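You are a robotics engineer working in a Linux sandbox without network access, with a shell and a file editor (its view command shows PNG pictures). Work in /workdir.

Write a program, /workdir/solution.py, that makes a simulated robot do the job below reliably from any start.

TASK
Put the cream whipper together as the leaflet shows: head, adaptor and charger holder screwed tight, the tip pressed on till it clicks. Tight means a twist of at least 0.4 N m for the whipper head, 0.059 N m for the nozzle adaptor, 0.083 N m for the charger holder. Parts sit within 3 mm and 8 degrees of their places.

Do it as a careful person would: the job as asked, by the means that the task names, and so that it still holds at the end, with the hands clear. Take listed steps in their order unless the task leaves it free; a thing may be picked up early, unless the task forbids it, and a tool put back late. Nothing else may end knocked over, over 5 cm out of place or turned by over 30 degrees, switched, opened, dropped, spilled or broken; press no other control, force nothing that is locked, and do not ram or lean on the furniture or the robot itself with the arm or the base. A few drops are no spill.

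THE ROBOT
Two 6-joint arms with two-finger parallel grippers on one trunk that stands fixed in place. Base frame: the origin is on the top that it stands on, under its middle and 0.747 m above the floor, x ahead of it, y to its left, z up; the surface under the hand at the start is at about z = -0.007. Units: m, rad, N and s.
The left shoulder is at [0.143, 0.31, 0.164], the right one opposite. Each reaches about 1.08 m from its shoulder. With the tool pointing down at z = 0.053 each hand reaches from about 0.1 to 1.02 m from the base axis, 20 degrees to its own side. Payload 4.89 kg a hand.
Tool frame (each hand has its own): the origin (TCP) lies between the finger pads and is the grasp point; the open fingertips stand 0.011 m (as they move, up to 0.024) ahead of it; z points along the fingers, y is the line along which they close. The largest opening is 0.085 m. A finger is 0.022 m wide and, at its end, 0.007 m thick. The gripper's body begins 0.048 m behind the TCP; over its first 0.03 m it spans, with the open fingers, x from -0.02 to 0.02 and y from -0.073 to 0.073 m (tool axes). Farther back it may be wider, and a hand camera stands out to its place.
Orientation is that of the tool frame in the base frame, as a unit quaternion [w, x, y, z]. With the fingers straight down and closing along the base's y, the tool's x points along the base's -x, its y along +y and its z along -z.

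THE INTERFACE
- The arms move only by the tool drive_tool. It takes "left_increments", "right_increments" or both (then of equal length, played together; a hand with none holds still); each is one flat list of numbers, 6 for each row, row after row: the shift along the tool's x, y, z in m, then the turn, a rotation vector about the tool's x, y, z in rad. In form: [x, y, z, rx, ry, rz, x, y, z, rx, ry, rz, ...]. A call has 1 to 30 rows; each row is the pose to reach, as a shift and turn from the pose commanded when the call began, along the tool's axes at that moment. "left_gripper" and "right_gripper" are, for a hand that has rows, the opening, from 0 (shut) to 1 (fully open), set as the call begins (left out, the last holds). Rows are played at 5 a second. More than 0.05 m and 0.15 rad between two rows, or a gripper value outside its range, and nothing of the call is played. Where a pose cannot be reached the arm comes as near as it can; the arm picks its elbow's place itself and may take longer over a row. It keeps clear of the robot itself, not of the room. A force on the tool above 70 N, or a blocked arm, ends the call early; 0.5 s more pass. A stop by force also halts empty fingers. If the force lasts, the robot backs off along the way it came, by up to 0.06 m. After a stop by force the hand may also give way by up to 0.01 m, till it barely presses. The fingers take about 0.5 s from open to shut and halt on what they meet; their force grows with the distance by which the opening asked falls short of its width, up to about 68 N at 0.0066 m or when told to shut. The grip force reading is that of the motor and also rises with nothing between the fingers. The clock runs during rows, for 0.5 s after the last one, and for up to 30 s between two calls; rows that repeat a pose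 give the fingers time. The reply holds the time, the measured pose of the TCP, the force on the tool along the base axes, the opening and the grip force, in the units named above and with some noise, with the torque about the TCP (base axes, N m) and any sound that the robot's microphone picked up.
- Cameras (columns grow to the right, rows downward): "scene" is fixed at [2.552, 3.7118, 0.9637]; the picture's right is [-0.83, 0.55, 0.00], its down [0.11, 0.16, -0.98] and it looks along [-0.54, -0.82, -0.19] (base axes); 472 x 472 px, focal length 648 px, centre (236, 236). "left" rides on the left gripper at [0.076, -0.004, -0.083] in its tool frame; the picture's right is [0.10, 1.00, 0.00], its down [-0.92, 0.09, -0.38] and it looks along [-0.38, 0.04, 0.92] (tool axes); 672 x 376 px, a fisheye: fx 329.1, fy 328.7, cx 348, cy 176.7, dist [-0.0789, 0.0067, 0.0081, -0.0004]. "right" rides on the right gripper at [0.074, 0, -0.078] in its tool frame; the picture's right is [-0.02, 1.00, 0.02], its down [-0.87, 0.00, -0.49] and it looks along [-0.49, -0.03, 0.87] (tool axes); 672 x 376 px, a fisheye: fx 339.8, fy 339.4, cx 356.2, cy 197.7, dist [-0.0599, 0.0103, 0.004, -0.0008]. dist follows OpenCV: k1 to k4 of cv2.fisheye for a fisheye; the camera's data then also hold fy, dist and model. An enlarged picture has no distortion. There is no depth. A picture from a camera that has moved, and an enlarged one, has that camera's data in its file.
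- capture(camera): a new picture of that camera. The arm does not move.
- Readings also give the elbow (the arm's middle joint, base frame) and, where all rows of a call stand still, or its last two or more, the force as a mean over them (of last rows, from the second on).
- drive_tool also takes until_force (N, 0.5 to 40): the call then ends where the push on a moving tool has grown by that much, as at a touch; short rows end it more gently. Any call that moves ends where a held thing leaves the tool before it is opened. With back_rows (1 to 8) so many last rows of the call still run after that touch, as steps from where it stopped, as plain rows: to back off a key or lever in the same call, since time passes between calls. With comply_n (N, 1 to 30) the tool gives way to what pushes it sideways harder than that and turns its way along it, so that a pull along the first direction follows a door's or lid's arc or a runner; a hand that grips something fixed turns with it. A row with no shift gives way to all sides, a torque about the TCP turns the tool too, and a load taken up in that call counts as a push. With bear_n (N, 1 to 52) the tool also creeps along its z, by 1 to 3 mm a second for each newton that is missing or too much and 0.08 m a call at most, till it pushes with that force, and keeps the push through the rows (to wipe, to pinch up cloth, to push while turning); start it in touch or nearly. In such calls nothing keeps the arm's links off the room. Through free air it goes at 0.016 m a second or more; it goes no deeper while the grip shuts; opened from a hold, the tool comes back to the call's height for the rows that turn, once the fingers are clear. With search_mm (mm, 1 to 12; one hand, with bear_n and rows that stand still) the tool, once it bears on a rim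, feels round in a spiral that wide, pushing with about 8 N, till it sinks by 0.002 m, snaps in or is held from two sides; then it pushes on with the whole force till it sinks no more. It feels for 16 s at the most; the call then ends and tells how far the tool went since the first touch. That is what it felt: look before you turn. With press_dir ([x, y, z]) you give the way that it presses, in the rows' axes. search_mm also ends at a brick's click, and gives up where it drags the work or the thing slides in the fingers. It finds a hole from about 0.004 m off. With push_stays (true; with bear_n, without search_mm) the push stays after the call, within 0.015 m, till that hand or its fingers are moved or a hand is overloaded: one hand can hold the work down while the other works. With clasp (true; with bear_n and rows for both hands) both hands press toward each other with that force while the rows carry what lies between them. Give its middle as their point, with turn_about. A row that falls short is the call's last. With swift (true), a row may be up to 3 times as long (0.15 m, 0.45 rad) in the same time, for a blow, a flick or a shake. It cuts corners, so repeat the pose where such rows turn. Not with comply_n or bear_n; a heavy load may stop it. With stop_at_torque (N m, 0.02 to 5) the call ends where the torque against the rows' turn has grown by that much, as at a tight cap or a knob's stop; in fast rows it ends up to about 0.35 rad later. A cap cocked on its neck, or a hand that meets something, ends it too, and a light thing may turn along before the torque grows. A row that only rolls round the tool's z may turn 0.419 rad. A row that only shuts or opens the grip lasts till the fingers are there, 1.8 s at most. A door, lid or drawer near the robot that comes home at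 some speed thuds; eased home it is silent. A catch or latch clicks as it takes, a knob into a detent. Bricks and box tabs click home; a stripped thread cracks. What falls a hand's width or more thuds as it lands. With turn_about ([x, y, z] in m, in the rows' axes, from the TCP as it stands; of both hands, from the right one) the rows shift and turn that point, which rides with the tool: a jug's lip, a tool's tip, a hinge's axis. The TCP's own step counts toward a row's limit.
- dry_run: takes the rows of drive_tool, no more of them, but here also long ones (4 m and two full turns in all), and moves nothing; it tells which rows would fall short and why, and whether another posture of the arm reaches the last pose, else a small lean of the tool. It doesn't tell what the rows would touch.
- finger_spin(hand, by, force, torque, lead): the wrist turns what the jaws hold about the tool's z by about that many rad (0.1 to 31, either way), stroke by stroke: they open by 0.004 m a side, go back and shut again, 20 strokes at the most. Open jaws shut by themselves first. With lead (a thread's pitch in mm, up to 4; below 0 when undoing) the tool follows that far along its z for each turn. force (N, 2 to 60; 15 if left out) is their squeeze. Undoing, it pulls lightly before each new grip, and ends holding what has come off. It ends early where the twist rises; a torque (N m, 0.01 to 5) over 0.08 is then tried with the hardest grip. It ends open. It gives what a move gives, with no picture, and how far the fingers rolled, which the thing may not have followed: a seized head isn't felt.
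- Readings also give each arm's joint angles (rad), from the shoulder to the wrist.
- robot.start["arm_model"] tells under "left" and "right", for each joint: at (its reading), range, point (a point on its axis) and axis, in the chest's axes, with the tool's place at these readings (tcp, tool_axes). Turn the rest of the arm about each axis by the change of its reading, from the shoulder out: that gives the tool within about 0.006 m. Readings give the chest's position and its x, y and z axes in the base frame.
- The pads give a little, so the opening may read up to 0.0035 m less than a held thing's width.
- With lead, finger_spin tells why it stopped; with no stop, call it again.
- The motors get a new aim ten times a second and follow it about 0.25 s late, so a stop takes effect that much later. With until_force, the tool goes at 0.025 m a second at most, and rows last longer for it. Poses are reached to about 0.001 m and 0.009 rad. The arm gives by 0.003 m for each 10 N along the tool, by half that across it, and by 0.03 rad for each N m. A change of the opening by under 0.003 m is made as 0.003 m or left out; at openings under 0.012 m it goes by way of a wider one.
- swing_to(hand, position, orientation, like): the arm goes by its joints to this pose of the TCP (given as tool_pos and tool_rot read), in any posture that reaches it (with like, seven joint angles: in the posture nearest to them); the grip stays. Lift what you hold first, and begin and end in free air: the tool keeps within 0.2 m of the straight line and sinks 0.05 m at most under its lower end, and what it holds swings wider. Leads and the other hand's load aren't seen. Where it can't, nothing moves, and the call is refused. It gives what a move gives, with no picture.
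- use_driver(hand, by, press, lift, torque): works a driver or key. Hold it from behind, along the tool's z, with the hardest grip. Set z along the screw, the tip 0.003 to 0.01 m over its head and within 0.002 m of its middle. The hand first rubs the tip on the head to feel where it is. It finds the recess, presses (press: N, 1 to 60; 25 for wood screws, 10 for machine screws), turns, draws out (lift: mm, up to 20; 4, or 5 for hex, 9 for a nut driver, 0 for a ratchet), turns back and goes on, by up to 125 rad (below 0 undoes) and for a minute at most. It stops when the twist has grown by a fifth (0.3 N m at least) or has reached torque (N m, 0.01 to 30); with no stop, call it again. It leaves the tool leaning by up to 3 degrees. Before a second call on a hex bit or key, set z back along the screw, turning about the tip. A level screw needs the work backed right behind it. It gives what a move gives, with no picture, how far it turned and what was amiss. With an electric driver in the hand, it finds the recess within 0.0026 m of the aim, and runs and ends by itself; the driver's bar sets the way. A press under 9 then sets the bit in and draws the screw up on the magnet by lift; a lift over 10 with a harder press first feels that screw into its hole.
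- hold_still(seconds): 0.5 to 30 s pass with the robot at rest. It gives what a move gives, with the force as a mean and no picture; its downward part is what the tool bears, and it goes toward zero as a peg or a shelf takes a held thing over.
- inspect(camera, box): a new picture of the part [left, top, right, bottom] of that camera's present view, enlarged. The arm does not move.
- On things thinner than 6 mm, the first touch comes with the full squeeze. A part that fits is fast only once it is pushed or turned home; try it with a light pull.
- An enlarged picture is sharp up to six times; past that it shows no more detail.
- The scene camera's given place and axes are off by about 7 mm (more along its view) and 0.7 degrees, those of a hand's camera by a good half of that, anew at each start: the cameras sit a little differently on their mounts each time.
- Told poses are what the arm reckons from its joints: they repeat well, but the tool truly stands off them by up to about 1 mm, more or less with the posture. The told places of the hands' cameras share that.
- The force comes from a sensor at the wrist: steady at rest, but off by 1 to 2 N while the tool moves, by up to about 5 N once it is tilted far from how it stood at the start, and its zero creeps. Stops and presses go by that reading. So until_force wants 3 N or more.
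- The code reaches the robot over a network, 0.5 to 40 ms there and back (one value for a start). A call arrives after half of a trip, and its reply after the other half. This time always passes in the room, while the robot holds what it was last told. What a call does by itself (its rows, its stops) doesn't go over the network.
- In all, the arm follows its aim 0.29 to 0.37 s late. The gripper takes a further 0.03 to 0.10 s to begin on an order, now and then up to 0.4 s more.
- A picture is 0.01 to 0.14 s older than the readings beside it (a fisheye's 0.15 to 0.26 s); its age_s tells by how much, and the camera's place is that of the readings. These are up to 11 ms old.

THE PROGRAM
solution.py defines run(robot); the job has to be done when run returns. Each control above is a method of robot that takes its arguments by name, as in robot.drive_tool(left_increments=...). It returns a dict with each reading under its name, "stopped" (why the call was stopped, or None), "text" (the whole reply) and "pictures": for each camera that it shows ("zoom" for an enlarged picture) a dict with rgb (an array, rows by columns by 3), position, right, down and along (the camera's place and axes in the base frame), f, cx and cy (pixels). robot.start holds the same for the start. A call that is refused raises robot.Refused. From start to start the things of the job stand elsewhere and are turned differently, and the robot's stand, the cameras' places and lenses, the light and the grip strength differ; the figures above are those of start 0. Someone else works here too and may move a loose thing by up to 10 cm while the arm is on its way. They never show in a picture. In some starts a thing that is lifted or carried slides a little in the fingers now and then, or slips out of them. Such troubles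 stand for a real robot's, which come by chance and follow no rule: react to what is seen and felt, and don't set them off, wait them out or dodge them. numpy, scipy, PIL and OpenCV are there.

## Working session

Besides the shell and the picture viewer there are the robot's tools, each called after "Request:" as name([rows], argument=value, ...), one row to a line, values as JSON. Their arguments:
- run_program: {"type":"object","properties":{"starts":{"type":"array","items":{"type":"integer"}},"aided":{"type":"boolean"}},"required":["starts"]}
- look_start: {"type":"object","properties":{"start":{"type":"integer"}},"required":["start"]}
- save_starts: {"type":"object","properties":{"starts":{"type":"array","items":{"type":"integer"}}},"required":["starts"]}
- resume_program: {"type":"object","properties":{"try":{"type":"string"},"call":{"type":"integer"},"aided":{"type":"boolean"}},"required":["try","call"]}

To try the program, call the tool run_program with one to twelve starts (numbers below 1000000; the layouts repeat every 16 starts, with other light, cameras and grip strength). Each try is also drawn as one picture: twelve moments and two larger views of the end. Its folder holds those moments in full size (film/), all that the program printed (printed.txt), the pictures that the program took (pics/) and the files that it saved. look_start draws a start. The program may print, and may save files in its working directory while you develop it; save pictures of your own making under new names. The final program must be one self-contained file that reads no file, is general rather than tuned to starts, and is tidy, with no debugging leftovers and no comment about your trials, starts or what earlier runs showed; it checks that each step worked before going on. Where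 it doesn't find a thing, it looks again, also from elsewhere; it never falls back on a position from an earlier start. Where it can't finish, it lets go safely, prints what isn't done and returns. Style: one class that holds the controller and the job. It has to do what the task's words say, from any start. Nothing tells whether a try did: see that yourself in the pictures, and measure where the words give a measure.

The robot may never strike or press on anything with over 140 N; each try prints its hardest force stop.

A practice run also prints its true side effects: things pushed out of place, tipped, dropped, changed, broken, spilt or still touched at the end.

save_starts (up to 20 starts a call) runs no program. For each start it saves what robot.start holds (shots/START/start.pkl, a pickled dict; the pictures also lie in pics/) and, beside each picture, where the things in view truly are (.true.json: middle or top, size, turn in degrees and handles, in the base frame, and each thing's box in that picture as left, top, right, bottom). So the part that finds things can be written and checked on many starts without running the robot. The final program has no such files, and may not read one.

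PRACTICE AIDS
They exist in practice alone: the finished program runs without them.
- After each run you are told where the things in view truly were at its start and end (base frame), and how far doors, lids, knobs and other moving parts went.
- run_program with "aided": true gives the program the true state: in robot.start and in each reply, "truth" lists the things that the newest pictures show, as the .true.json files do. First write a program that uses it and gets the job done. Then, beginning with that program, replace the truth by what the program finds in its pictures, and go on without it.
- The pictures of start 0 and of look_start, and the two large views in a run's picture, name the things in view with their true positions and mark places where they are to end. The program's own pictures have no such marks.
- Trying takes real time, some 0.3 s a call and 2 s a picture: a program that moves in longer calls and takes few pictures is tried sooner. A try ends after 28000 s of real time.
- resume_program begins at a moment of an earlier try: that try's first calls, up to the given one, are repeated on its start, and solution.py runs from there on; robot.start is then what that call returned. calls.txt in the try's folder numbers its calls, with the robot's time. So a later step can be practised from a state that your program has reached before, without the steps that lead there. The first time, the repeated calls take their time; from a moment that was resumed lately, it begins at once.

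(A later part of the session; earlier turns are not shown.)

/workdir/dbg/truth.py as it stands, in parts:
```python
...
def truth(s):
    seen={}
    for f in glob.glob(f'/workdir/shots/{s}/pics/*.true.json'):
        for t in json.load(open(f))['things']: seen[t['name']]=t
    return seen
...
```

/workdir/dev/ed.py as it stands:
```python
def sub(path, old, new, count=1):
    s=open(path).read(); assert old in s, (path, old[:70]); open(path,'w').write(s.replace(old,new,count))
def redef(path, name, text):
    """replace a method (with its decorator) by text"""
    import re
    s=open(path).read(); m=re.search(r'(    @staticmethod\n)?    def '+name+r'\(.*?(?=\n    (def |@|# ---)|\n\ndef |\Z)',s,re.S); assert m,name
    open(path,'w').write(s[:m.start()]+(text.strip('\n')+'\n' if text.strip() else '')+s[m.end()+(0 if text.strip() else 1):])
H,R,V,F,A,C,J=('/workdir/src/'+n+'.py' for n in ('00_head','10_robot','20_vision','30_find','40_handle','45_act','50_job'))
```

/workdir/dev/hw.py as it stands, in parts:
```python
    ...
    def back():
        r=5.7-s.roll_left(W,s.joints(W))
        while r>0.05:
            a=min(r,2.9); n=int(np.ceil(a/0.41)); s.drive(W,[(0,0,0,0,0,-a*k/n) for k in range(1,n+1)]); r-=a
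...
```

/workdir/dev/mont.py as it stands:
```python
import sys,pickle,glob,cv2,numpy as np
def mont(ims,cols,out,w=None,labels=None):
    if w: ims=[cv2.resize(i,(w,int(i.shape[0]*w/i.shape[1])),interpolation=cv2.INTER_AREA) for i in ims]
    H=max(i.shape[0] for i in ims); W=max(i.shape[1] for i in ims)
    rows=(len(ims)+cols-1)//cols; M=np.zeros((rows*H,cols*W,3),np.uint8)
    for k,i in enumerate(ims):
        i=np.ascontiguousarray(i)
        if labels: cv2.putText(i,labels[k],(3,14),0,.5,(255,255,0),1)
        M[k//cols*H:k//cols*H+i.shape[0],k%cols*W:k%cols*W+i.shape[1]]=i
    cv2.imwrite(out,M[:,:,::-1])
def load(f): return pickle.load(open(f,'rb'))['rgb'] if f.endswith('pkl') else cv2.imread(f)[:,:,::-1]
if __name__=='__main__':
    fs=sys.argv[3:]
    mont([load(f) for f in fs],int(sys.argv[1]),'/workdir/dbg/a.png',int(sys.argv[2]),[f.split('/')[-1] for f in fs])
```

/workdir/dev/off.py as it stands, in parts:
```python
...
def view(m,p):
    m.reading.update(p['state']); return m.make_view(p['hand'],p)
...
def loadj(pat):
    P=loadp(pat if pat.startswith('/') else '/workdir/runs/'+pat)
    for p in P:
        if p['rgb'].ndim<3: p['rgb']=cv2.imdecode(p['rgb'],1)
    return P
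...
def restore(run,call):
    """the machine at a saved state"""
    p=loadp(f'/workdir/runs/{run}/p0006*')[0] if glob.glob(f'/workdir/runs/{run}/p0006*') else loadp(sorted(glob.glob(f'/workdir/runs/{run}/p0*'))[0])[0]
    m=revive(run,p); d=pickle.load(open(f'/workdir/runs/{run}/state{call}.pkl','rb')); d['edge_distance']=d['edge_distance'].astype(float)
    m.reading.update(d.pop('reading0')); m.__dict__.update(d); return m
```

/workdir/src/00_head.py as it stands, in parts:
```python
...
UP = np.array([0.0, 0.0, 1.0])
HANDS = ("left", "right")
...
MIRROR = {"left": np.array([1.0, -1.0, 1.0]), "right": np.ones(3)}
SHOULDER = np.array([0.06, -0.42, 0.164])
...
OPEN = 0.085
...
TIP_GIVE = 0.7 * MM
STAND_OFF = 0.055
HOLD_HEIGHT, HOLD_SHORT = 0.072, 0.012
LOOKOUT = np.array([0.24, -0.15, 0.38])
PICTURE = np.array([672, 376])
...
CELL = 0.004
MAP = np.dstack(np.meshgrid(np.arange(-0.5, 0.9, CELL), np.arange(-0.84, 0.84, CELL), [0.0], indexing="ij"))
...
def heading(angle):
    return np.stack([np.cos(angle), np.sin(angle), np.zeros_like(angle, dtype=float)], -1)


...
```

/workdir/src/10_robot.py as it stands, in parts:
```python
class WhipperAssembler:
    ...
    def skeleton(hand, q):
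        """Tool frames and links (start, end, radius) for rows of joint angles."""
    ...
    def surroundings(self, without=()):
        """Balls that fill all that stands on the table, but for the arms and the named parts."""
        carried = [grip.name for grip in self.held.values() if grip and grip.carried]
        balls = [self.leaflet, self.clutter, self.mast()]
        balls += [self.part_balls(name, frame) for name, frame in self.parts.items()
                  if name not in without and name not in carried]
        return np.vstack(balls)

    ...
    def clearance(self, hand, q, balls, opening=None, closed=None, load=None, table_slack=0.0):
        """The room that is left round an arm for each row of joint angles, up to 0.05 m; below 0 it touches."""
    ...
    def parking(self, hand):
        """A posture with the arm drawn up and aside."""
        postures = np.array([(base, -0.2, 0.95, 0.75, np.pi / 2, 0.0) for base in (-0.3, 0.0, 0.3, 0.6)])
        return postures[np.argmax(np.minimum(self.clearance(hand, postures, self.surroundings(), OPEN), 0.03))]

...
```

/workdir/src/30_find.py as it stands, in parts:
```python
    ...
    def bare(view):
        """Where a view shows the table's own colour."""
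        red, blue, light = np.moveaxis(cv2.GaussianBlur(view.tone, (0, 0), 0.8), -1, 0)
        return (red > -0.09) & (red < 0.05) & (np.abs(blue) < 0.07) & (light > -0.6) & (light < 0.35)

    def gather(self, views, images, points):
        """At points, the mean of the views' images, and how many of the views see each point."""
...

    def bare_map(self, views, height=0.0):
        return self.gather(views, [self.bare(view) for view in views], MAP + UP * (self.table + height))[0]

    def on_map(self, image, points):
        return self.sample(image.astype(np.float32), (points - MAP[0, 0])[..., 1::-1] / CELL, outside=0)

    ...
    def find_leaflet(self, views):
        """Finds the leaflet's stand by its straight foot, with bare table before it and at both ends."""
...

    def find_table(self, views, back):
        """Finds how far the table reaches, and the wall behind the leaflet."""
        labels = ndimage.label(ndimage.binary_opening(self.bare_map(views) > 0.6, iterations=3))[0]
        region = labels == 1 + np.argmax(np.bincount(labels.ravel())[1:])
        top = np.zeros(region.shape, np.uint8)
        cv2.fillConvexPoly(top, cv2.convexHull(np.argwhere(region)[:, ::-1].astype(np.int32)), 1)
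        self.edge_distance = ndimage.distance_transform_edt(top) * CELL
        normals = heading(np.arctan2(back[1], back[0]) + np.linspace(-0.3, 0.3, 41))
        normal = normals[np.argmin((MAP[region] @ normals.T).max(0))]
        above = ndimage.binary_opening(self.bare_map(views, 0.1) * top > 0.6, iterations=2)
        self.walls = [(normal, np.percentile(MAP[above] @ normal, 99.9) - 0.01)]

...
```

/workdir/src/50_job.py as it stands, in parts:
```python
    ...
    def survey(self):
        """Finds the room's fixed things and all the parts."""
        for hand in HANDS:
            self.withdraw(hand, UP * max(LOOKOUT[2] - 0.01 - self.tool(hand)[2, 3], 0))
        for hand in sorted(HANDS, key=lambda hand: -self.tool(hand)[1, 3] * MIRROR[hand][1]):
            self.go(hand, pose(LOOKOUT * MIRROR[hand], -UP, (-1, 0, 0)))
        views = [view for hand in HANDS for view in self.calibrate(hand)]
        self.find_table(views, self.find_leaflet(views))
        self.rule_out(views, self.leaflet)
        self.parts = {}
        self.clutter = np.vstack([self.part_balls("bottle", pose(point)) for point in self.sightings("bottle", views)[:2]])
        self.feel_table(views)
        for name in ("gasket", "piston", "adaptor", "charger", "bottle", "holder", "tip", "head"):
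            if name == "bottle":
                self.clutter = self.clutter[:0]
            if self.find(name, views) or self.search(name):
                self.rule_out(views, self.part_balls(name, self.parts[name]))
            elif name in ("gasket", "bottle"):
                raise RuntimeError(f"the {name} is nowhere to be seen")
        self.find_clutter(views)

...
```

View /workdir/dbg/a.png

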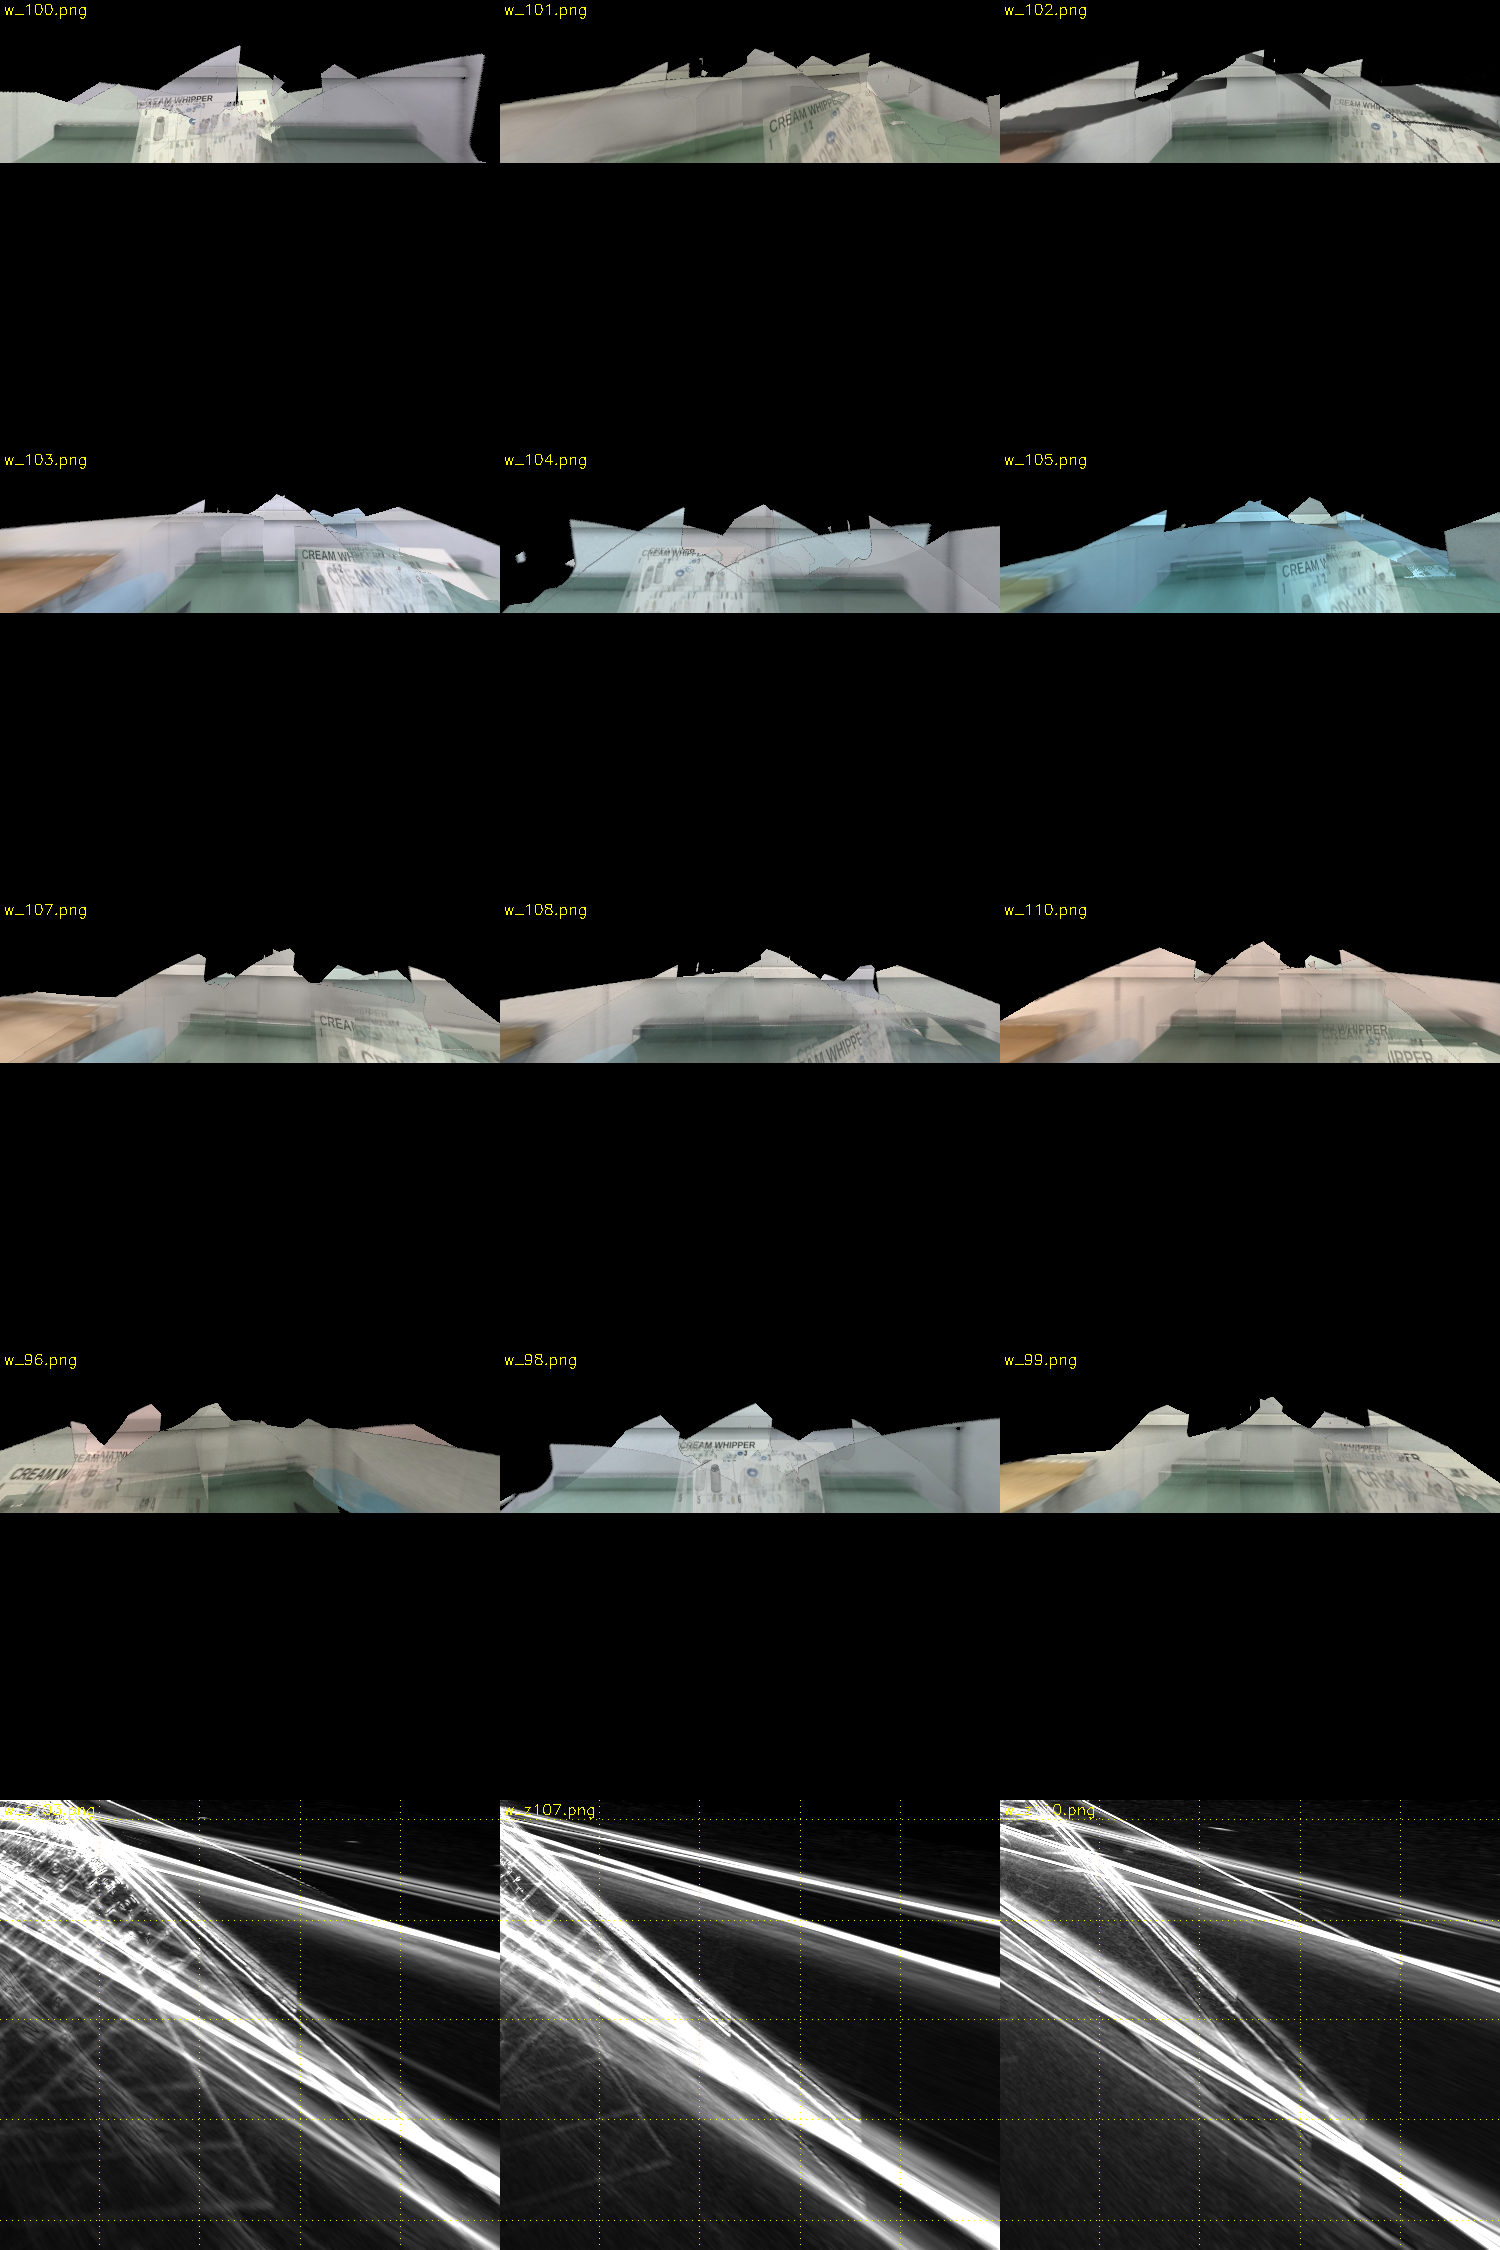

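```bash
cd /workdir/dev; cat > /tmp/a.py <<'E'
exec(open('off.py').read())
import sys
out={}
for run in ['067_start%d'%n for n in (96,98,99,100,101,102,103,104,105,107,108,110)]:
    c=sorted(int(f.split('state')[1][:-4]) for f in glob.glob(f'/workdir/runs/{run}/state*.pkl'))[0]
    m=restore(run,c); n0,d0=m.walls[0]; yaw=m.truth['leaflet']['yaw']
    P=[p for p in loadj(run+'/p*calibrate*') if 'dist' in p]
    V=[view(m,p) for p in P]
    red,cnt=m.gather(V,[v.tone[...,0] for v in V],MAP+UP*(m.table+.1))
    light,cnt=m.gather(V,[v.tone[...,2] for v in V],MAP+UP*(m.table+.1))
    im=np.dstack([128+light*120,128+light*120,128+red*700]).clip(0,255).astype(np.uint8); im[cnt<.5]=0
    im[np.abs(MAP@n0-d0)<.002]=(255,0,255)
    cv2.imwrite(f'/tmp/w_{run[9:]}.png',im[::-1,::-1])
E
rm /tmp/w_*; python3 - < /tmp/a.py; python3 mont.py 4 420 /tmp/w_*.png
```

```text
(no output)
```

View /workdir/dbg/a.png

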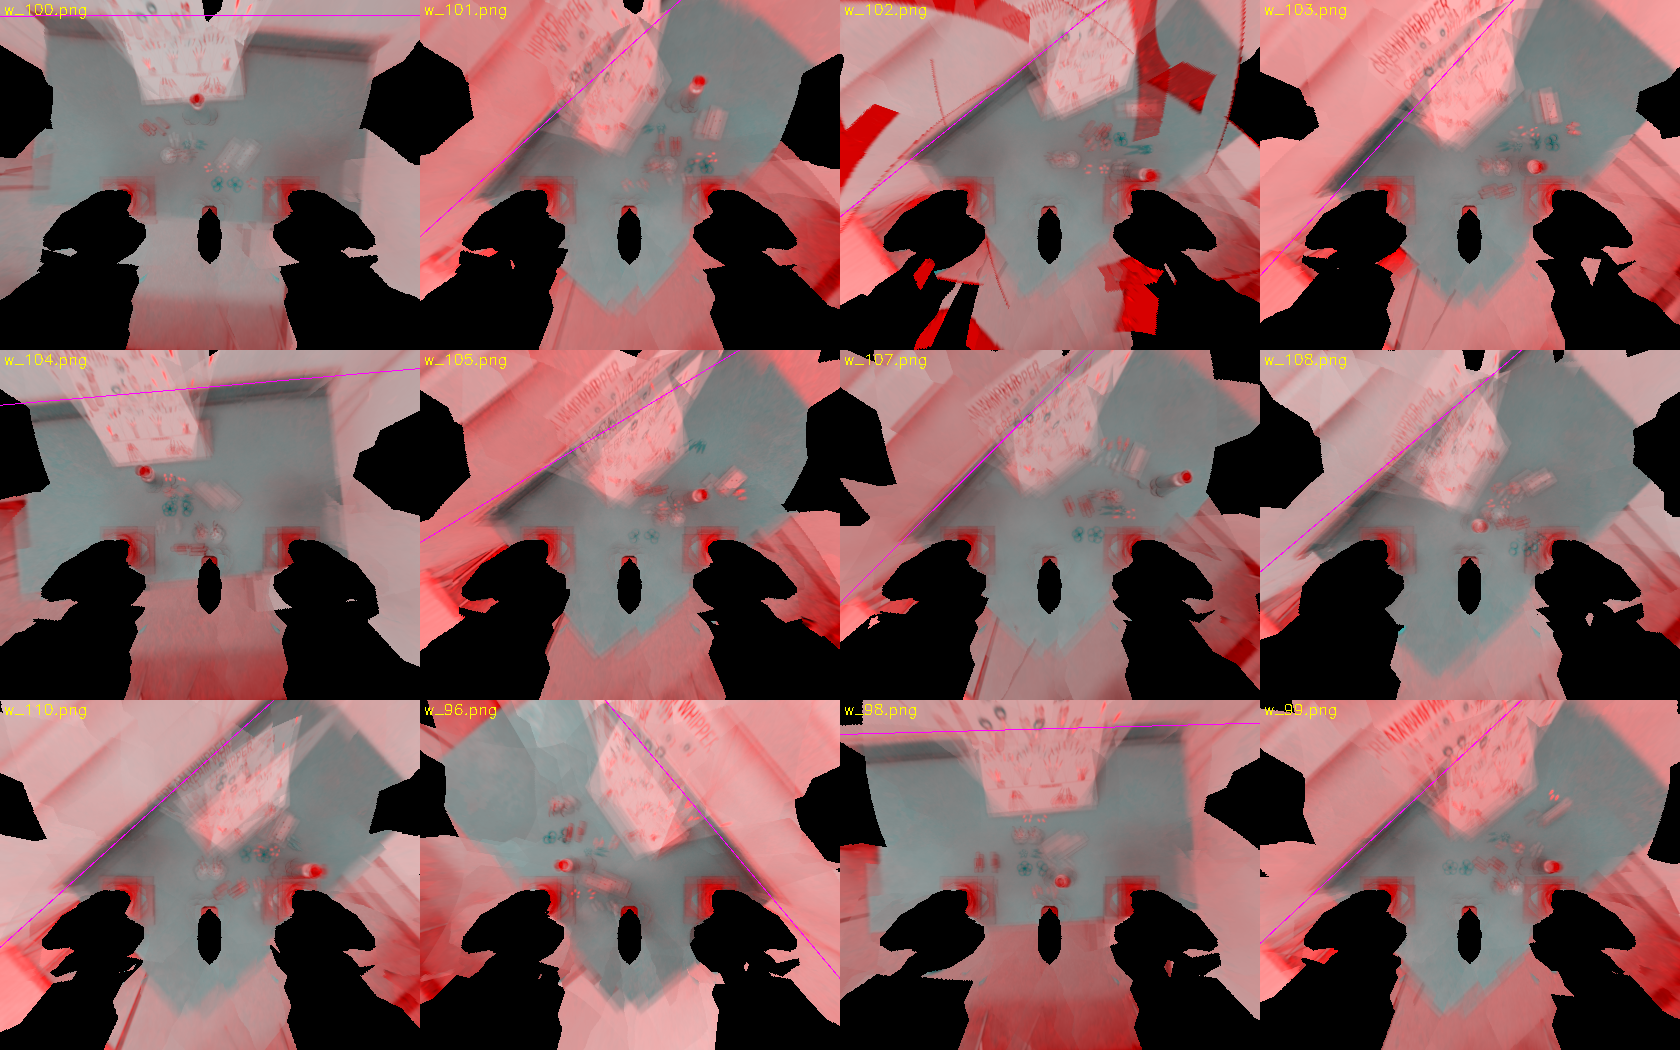

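```bash
cd /workdir/dev; cat > /tmp/e.py <<'E'
exec(open('ed.py').read())
redef(F,'find_table','''    def find_table(self, views):
        """Finds how far the table reaches."""
        labels = ndimage.label(ndimage.binary_opening(self.bare_map(views) > 0.6, iterations=3))[0]
        region = labels == 1 + np.argmax(np.bincount(labels.ravel())[1:])
        top = np.zeros(region.shape, np.uint8)
        cv2.fillConvexPoly(top, cv2.convexHull(np.argwhere(region)[:, ::-1].astype(np.int32)), 1)
        self.edge_distance = ndimage.distance_transform_edt(top) * CELL

    def find_wall(self, views, back):
        """Finds the wall behind the leaflet by the straight top of the table's dark raised rim."""
        points = MAP + UP * (self.table + RIM_HEIGHT)
        (red, count), (light, _) = (self.gather(views, [view.tone[..., i] for view in views], points) for i in (0, 2))
        rim = ndimage.binary_erosion(count > 0.5, iterations=4) & (red < 0.07) & (light < 0) & (light > -1.2)
        shade, best = light + 4 * red, 0
        for normal in heading(np.arctan2(back[1], back[0]) + np.linspace(-0.45, 0.45, 91)):
            rise = np.clip(self.on_map(shade, MAP[rim] + 0.02 * normal) - shade[rim], 0, 1.2) ** 2
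            votes = np.histogram(MAP[rim] @ normal, np.arange(0.2, 1, CELL), weights=rise)[0]
            votes = ndimage.gaussian_filter1d(votes, 1.5)
            if votes.max() > best:
                best, self.walls = votes.max(), [(normal, 0.2 + CELL * np.argmax(votes) - 0.008)]
''')
sub(J,"self.find_table(views, self.find_leaflet(views))","self.find_table(views)\n        self.find_wall(views, self.find_leaflet(views))")
sub(H,"STAND_OFF = 0.055\n","STAND_OFF = 0.055\nRIM_HEIGHT = 0.1\n")
sub(F,"""    def bare_map(self, views, height=0.0):
        return self.gather(views, [self.bare(view) for view in views], MAP + UP * (self.table + height))[0]""","""    def bare_map(self, views):
        return self.gather(views, [self.bare(view) for view in views], MAP + UP * self.table)[0]""")
E
python3 - < /tmp/e.py; cat > /tmp/a.py <<'E'
exec(open('off.py').read())
import sys
out={}
for run in ['067_start%d'%n for n in (96,98,99,100,101,102,103,104,105,107,108,110)]:
    c=sorted(int(f.split('state')[1][:-4]) for f in glob.glob(f'/workdir/runs/{run}/state*.pkl'))[0]
    m=restore(run,c); n0,d0=m.walls[0]; yaw=m.truth['leaflet']['yaw']
    P=[p for p in loadj(run+'/p*calibrate*') if 'dist' in p]
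    V=[view(m,p) for p in P]; m.table=-.005
    m.find_wall(V,m.find_leaflet(V)); n,d=m.walls[0]
    print(run,'old %.1f %.3f new %.1f %.3f'%(np.degrees(np.arctan2(n0[1],n0[0])),d0,np.degrees(np.arctan2(n[1],n[0])),d),[round(float(d-(SHOULDER*MIRROR[h])@n),3) for h in HANDS],[m.clearance(h,m.parking(h),m.surroundings(),OPEN) for h in HANDS])
    if '105' in run:
        for a,b,r in m.skeleton('left',[-0.119,-0.014,2.515,1.171,0.911,-0.337])[1][4:6]: print('   gap at stop',d-max(a[0]@n,b[0]@n)-r)
    red,cnt=m.gather(V,[v.tone[...,0] for v in V],MAP+UP*(m.table+.1))
    light,cnt=m.gather(V,[v.tone[...,2] for v in V],MAP+UP*(m.table+.1))
    im=np.dstack([128+light*120,128+light*120,128+red*700]).clip(0,255).astype(np.uint8); im[cnt<.5]=0
    im[np.abs(MAP@n-d)<.002]=(255,0,255)
    cv2.imwrite(f'/tmp/w_{run[9:]}.png',im[::-1,::-1][:240])
    if '102' in run:
        for i in (0,2,5,7): cv2.imwrite(f'/tmp/w_z{i}.png',P[i]['rgb'][...,::-1])
        print(m.told_mount)
E
rm /tmp/w_*; python3 - < /tmp/a.py; python3 mont.py 4 420 /tmp/w_*.png
```

```text
067_start96 old -49.8 0.504 new -49.8 0.500 [0.782, 0.14] [array([0.05]), array([0.05])]
067_start98 old 1.6 0.783 new 4.4 0.748 [0.656, 0.721] [array([0.05]), array([0.05])]
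067_start99 old 42.9 0.515 new 42.4 0.512 [0.185, 0.751] [array([0.0345]), array([0.05])]
067_start100 old 0.1 0.835 new -5.1 0.768 [0.746, 0.671] [array([0.05]), array([0.05])]
067_start101 old 42.2 0.527 new 48.6 0.516 [0.161, 0.791] [array([0.05]), array([0.05])]
067_start102 old 39.1 0.552 new 38.3 0.544 [0.237, 0.757] [array([0.0362]), array([0.039])]
{'left': array([[ 0.0052, -0.9339, -0.3574,  0.0794],
       [ 0.9979, -0.0182,  0.0619, -0.0046],
       [-0.0643, -0.357 ,  0.9319, -0.084 ],
       [ 0.    ,  0.    ,  0.    ,  1.    ]]), 'right': array([[-0.0801, -0.9214, -0.3803,  0.0758],
       [ 0.9948, -0.0978,  0.0274, -0.0008],
       [-0.0625, -0.3761,  0.9245, -0.0807],
       [ 0.    ,  0.    ,  0.    ,  1.    ]])}
067_start103 old 47.4 0.478 new 46.9 0.512 [0.164, 0.777] [array([0.05]), array([0.0407])]
067_start104 old 5.0 0.747 new 5.9 0.728 [0.625, 0.712] [array([0.05]), array([0.05])]
067_start105 old 31.1 0.542 new 39.4 0.520 [0.207, 0.74] [array([0.0493]), array([0.05])]
   gap at stop -0.02262843609782047
   gap at stop -0.03709702195472483
067_start107 old 44.9 0.511 new 47.2 0.500 [0.151, 0.767] [array([0.05]), array([0.05])]
067_start108 old 40.3 0.549 new 44.1 0.508 [0.173, 0.757] [array([0.05]), array([0.05])]
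067_start110 old 42.1 0.493 new 42.1 0.496 [0.17, 0.733] [array([0.05]), array([0.05])]
```

View /workdir/dbg/a.png

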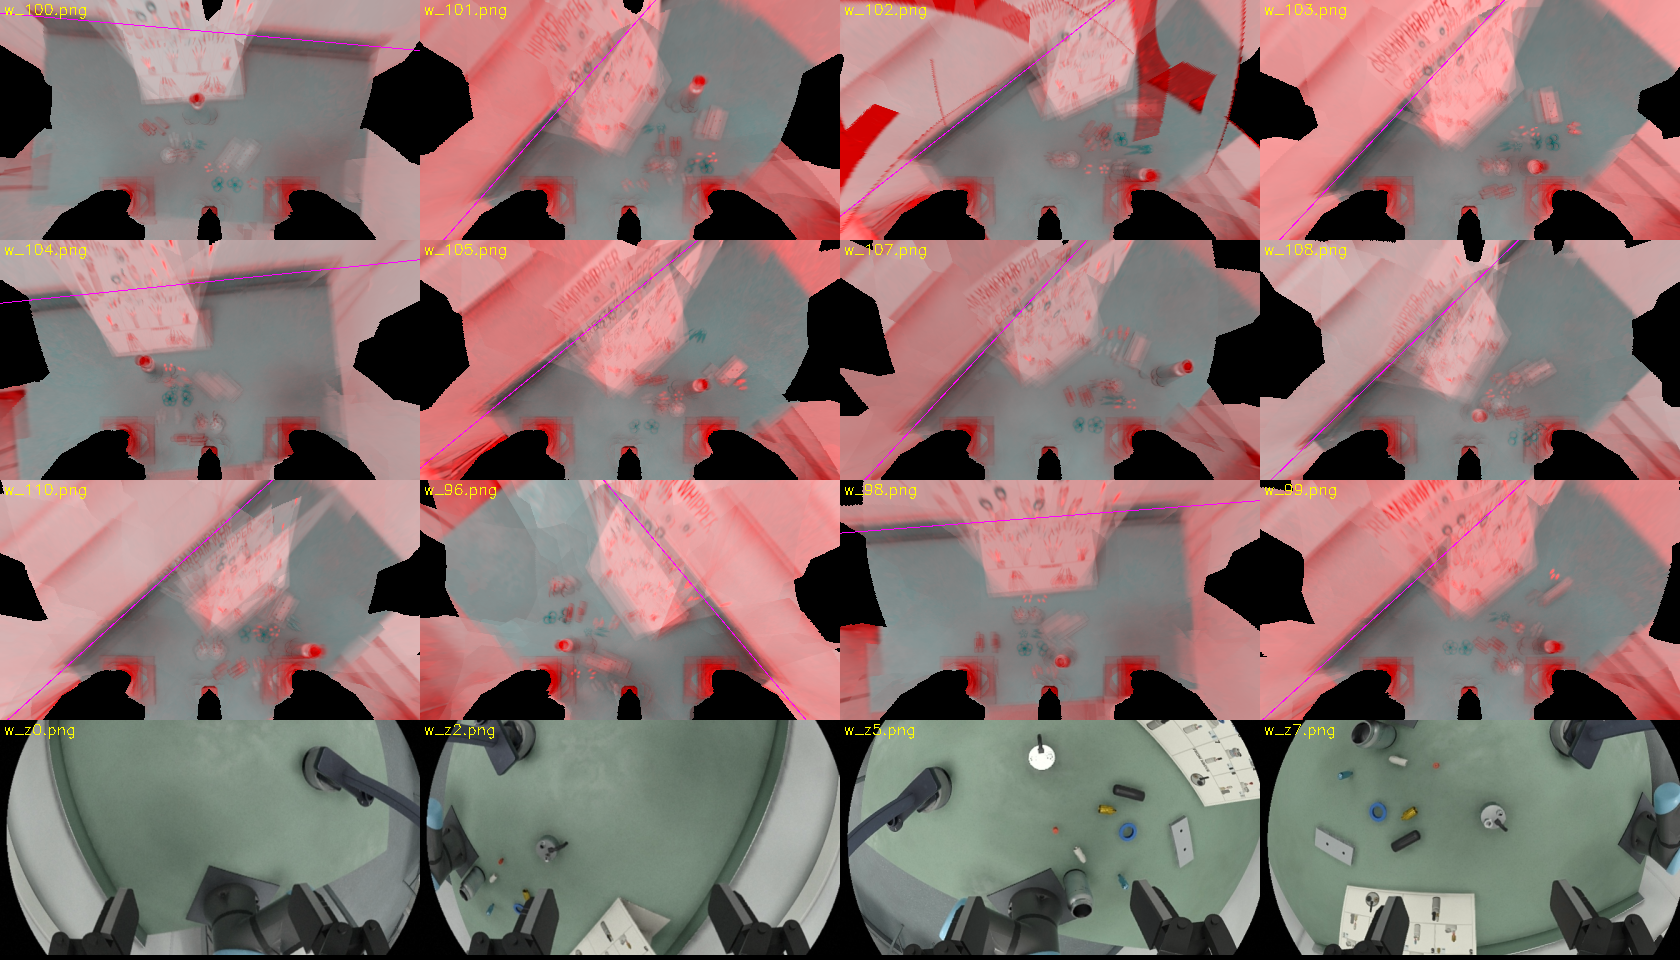

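```bash
cd /workdir/dev; cat > /tmp/a.py <<'E'
exec(open('off.py').read())
for run in ['067_start%d'%n for n in (96,98,99,100,101,102,103,104,105,107,108,110)]:
    P=[p for p in loadj(run+'/p*calibrate*') if 'dist' in p]; s=run
    for h in HANDS:
        Q=[p for p in P if p['hand']==h]; mx=np.max([p['rgb'].max(2) for p in Q],0); p=Q[0]
        r,c=np.indices(mx.shape); R=np.hypot(c-p['cx'],r-p['cy'])
        dark=(mx<14)&(r<250)
        s+='  f %.0f c %.0f %.0f black from r=%.0f'%(p['f'],p['cx'],p['cy'],np.percentile(R[dark],1))
    print(s)
E
python3 - < /tmp/a.py; cd ..; for n in 100 101 102 104 98; do echo "== $n"; grep "SETBACK\|=====\|WORKED\|HOME\|TWIST\|stops so far: 1'.*STOP" runs/067_start$n/log.txt | sed 's/, /,/g' | cut -c1-200 | head -42; done
```

```text
067_start96  f 363 c 330 185 black from r=367  f 351 c 330 195 black from r=356
067_start98  f 328 c 351 186 black from r=344  f 335 c 332 182 black from r=338
067_start99  f 345 c 348 189 black from r=360  f 336 c 327 189 black from r=338
067_start100  f 346 c 340 182 black from r=356  f 332 c 331 190 black from r=338
067_start101  f 328 c 341 185 black from r=338  f 326 c 339 191 black from r=340
067_start102  f 360 c 346 177 black from r=337  f 344 c 348 191 black from r=337
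067_start103  f 328 c 340 192 black from r=339  f 352 c 340 185 black from r=356
067_start104  f 334 c 330 188 black from r=338  f 332 c 347 182 black from r=347
067_start105  f 328 c 335 188 black from r=339  f 339 c 316 190 black from r=351
067_start107  f 340 c 319 187 black from r=353  f 309 c 319 199 black from r=338
067_start108  f 314 c 331 194 black from r=339  f 354 c 345 192 black from r=365
067_start110  f 326 c 336 183 black from r=344  f 331 c 341 193 black from r=346
== 100
#206 ===== survey True sim 352s real 392s
#250 HOME gasket (0.8) ERR (-0.6 0.8 1.1) tilt 0/1
#250 ===== add gasket True sim 447s real 546s
#350 TWIST head 0.65 [0.0,0.02,0.03,0.03,0.03,0.19,0.3,0.34,0.27,0.39,0.56,0.65,0.67]
#358 HOME head (-0.0) ERR (-0.4 -0.6 0.5) yaw -0 tilt 0
#358 ===== add head True sim 665s real 1095s
#392 HOME piston (-0.9) ERR (-0.4 0.6 -0.4) tilt 0/0
#392 ===== add piston True sim 712s real 1221s
#464 TWIST adaptor 0.18 [0.0,0.03,0.03,0.03,0.02,0.19,0.18]
#470 HOME adaptor (-0.1) ERR (1.5 0.2 -0.4) tilt 0/0
#470 ===== add adaptor True sim 885s real 1750s
#504 HOME charger (0.9) ERR (0.3 -0.2 0.4) tilt 0/0
#504 ===== add charger True sim 930s real 1854s
#577 TWIST holder 0.02 [0.0,0.0,0.0,0.02,0.03,0.01,-0.05,-0.03,-0.02,-0.01,-0.02,-0.01,-0.02,-0.02,0.0,-0.02,-0.01,-0.01,-0.02,-0.01,-0.02,-0.02,-0.01,-0.01,-0.01,0.0]
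#583 HOME holder (2.4) ERR (0.2 0.2 0.0) tilt 0/0
#583 !! SETBACK RuntimeError('the holder is not tight') screw<fasten<add<persist
#600 TWIST holder 0.18 [-0.01,0.04,0.06,0.17,0.22]
#607 HOME holder (0.0) ERR (0.2 -0.8 -0.4) tilt 0/0
#607 ===== add holder True sim 1183s real 2523s
#647 HOME tip (-0.5) ERR (0.3 -0.6 0.3) tilt 0/0
#647 ===== add tip True sim 1239s real 2685s
#654 ===== clear_away True sim 1253s real 2708s
== 101
#103 ===== survey True sim 177s real 223s
#205 HOME gasket (1.0) ERR (-0.2 -0.7 -0.1) tilt 0/0
#205 ===== add gasket True sim 369s real 567s
#295 TWIST head 0.76 [0.02,0.62,0.53,0.78,1.07]
#303 HOME head (0.3) ERR (0.3 0.7 -0.6) yaw 1 tilt 0
#303 ===== add head True sim 557s real 1113s
#338 HOME piston (0.1) ERR (0.5 -0.1 -0.2) tilt 0/0
#338 ===== add piston True sim 606s real 1247s
#386 TWIST adaptor 0.22 [0.01,0.09,0.23,0.36]
#393 HOME adaptor (0.9) ERR (1.4 -1.0 -1.0) tilt 0/0
#393 ===== add adaptor True sim 762s real 1679s
#427 HOME charger (1.8) ERR (0.1 0.1 0.2) tilt 0/0
#427 ===== add charger True sim 808s real 1776s
#473 TWIST holder 0.18 [-0.01,0.09,0.02,0.09,0.03,0.17,0.18]
#504 WORKED 12 grip 67.6 [-0.01,0.03,0.0,0.34,0.65,0.0,0.0,0.0,0.04,0.0,0.0,0.04] [-0.01,0.03,0.0,0.34,0.65,0.0,0.0,0.0,0.04,0.0,0.0,0.04]
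#517 TWIST holder 0.33 [0.0,0.33,0.7]
#524 HOME holder (1.0) ERR (0.1 1.2 -0.4) tilt 0/0
#524 ===== add holder True sim 1015s real 2238s
#585 HOME tip (1.2) ERR (0.0 0.9 -0.4) tilt 0/0
#585 ===== add tip True sim 1120s real 2528s
#595 ===== clear_away True sim 1144s real 2571s
== 102
#104 ===== survey True sim 177s real 241s
#178 HOME gasket (0.1) ERR (-0.3 0.3 0.6) tilt 0/0
#178 ===== add gasket True sim 314s real 468s
#259 TWIST head 0.87 [0.0,0.52,0.37,0.87,0.6,0.78,1.17]
#267 HOME head (-0.3) ERR (0.1 -0.7 0.2) yaw -0 tilt 0
#267 ===== add head True sim 488s real 914s
#302 HOME piston (0.1) ERR (0.1 -0.3 0.8) tilt 0/0
#302 ===== add piston True sim 538s real 1058s
#345 TWIST adaptor 0.17 [-0.02,0.15,0.26]
#351 HOME adaptor (0.8) ERR (0.8 0.4 0.1) tilt 0/0
#351 ===== add adaptor True sim 667s real 1471s
#387 HOME charger (1.4) ERR (-0.4 -0.8 0.3) tilt 0/1
#387 ===== add charger True sim 719s real 1636s
#437 TWIST holder 0.16 [-0.01,0.05,0.1,0.15,0.17]
#473 WORKED 15 grip 71.2 [0.0,0.35,0.5,0.57,0.49,0.45,0.58,0.65,0.67,0.29,-0.02,0.07,0.0,0.0] [0.35,0.5,0.57,0.49,0.45,0.58,0.65,0.67,0.29,-0.02,0.07,0.0,0.0,0.01]
#486 TWIST holder 0.41 [0.0,0.41,0.56]
#492 HOME holder (0.3) ERR (1.2 0.1 -0.2) tilt 0/0
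#492 ===== add holder True sim 981s real 2393s
#531 HOME tip (1.4) ERR (-0.3 0.4 0.3) tilt 0/0
#531 ===== add tip True sim 1042s real 2593s
#539 ===== clear_away True sim 1061s real 2625s
== 104
#102 ===== survey True sim 170s real 219s
#160 !! SETBACK RuntimeError('the left arm did not get through') follow<travel<go<set_on<bring<add<persist
#228 HOME gasket (-1.4) ERR (-0.6 0.9 -0.0) tilt 0/0
#228 ===== add gasket True sim 401s real 635s
#246 !! SETBACK RuntimeError('the head has left the fingers') measure_grip<take<bring<add<persist
#370 TWIST head 1.21 [0.01,0.9,0.52,0.48,0.35,1.39,1.22]
#378 HOME head (-2.8) ERR (0.4 0.2 0.9) yaw 1 tilt 0
#378 !! SETBACK RuntimeError('the head is not home') fasten<add<persist
#400 TWIST head 0.76 [0.01,-0.08,0.77,0.85]
#409 HOME head (-2.8) ERR (0.8 0.1 0.9) yaw 1 tilt 1
#409 !! SETBACK RuntimeError('the head is not home') fasten<add<persist
#434 TWIST head 1.02 [0.0,0.38,0.34,0.53,1.02,1.45]
#443 HOME head (-2.1) ERR (-0.1 -0.4 1.6) yaw 0 tilt 1
#443 ===== add head True sim 823s real 1682s
#475 HOME piston (-1.1) ERR (-0.3 -0.3 -0.8) tilt 0/1
#475 ===== add piston True sim 866s real 1770s
#513 !! SETBACK RuntimeError('the adaptor is no longer where it was') sight<take<bring<add<persist
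#595 TWIST adaptor 0.25 [-0.01,0.24,0.38]
#601 HOME adaptor (0.0) ERR (-0.4 -0.3 -0.4) tilt 0/1
#601 ===== add adaptor True sim 1145s real 2362s
#639 HOME charger (-0.1) ERR (-0.8 -0.7 -0.2) tilt 0/1
#639 ===== add charger True sim 1197s real 2485s
#705 TWIST holder 0.05 [-0.02,0.01,0.02,0.03,0.05,0.01,-0.04,-0.01,-0.01,-0.01,0.0,0.0,0.0,-0.01,-0.01,0.0,-0.01,0.0,0.0,0.0,0.0,0.0,0.0,0.0,0.0,0.01]
#711 HOME holder (-1.3) ERR (0.0 -0.3 0.2) tilt 0/0
#711 !! SETBACK RuntimeError('the holder is not tight') screw<fasten<add<persist
#732 TWIST holder 0.45 [-0.01,0.07,0.07,0.12,0.44,0.48]
#739 HOME holder (-2.0) ERR (0.0 0.7 -0.5) tilt 0/0
#739 ===== add holder True sim 1424s real 3017s
#773 HOME tip (-1.2) ERR (-0.1 -0.1 -0.2) tilt 0/1
#773 ===== add tip True sim 1475s real 3140s
#781 ===== clear_away True sim 1494s real 3166s
== 98
#103 ===== survey True sim 180s real 237s
#176 HOME gasket (-0.2) ERR (-0.1 0.8 1.0) tilt 0/0
#176 ===== add gasket True sim 306s real 431s
#181 !! SETBACK RuntimeError('the left arm did not get through') follow<travel<go<look_at<measure<bring<add<persist
#205 !! SETBACK RuntimeError('the left arm did not get through') follow<travel<go<set_on<bring<add<persist
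#327 TWIST head 0.89 [0.02,0.42,0.63,0.91,1.06]
#335 HOME head (-0.2) ERR (0.4 0.5 0.9) yaw -0 tilt 0
#335 ===== add head True sim 637s real 1172s
#372 HOME piston (-0.6) ERR (-0.0 -0.3 0.3) tilt 0/0
#372 ===== add piston True sim 707s real 1370s
#418 TWIST adaptor 0.22 [0.0,0.08,0.1,0.23,0.22]
#426 HOME adaptor (-0.6) ERR (0.3 -0.5 0.4) tilt 0/0
#426 ===== add adaptor True sim 864s real 1775s
#461 HOME charger (0.3) ERR (-0.4 0.3 -0.2) tilt 0/0
#461 ===== add charger True sim 915s real 1876s
#508 TWIST holder 0.19 [-0.03,0.04,0.07,0.1,0.16,0.22]
#1386 WORKED 435 grip 35.1 [-0.01,0.34,0.33,0.54,0.51,0.52,0.61,0.57,0.63,0.59,0.55,0.61,0.61,0.66] [0.56,0.53,0.55,0.53,0.51,0.5,0.58,0.62,0.55,0.64,0.55,0.55,0.56,0.57]
```

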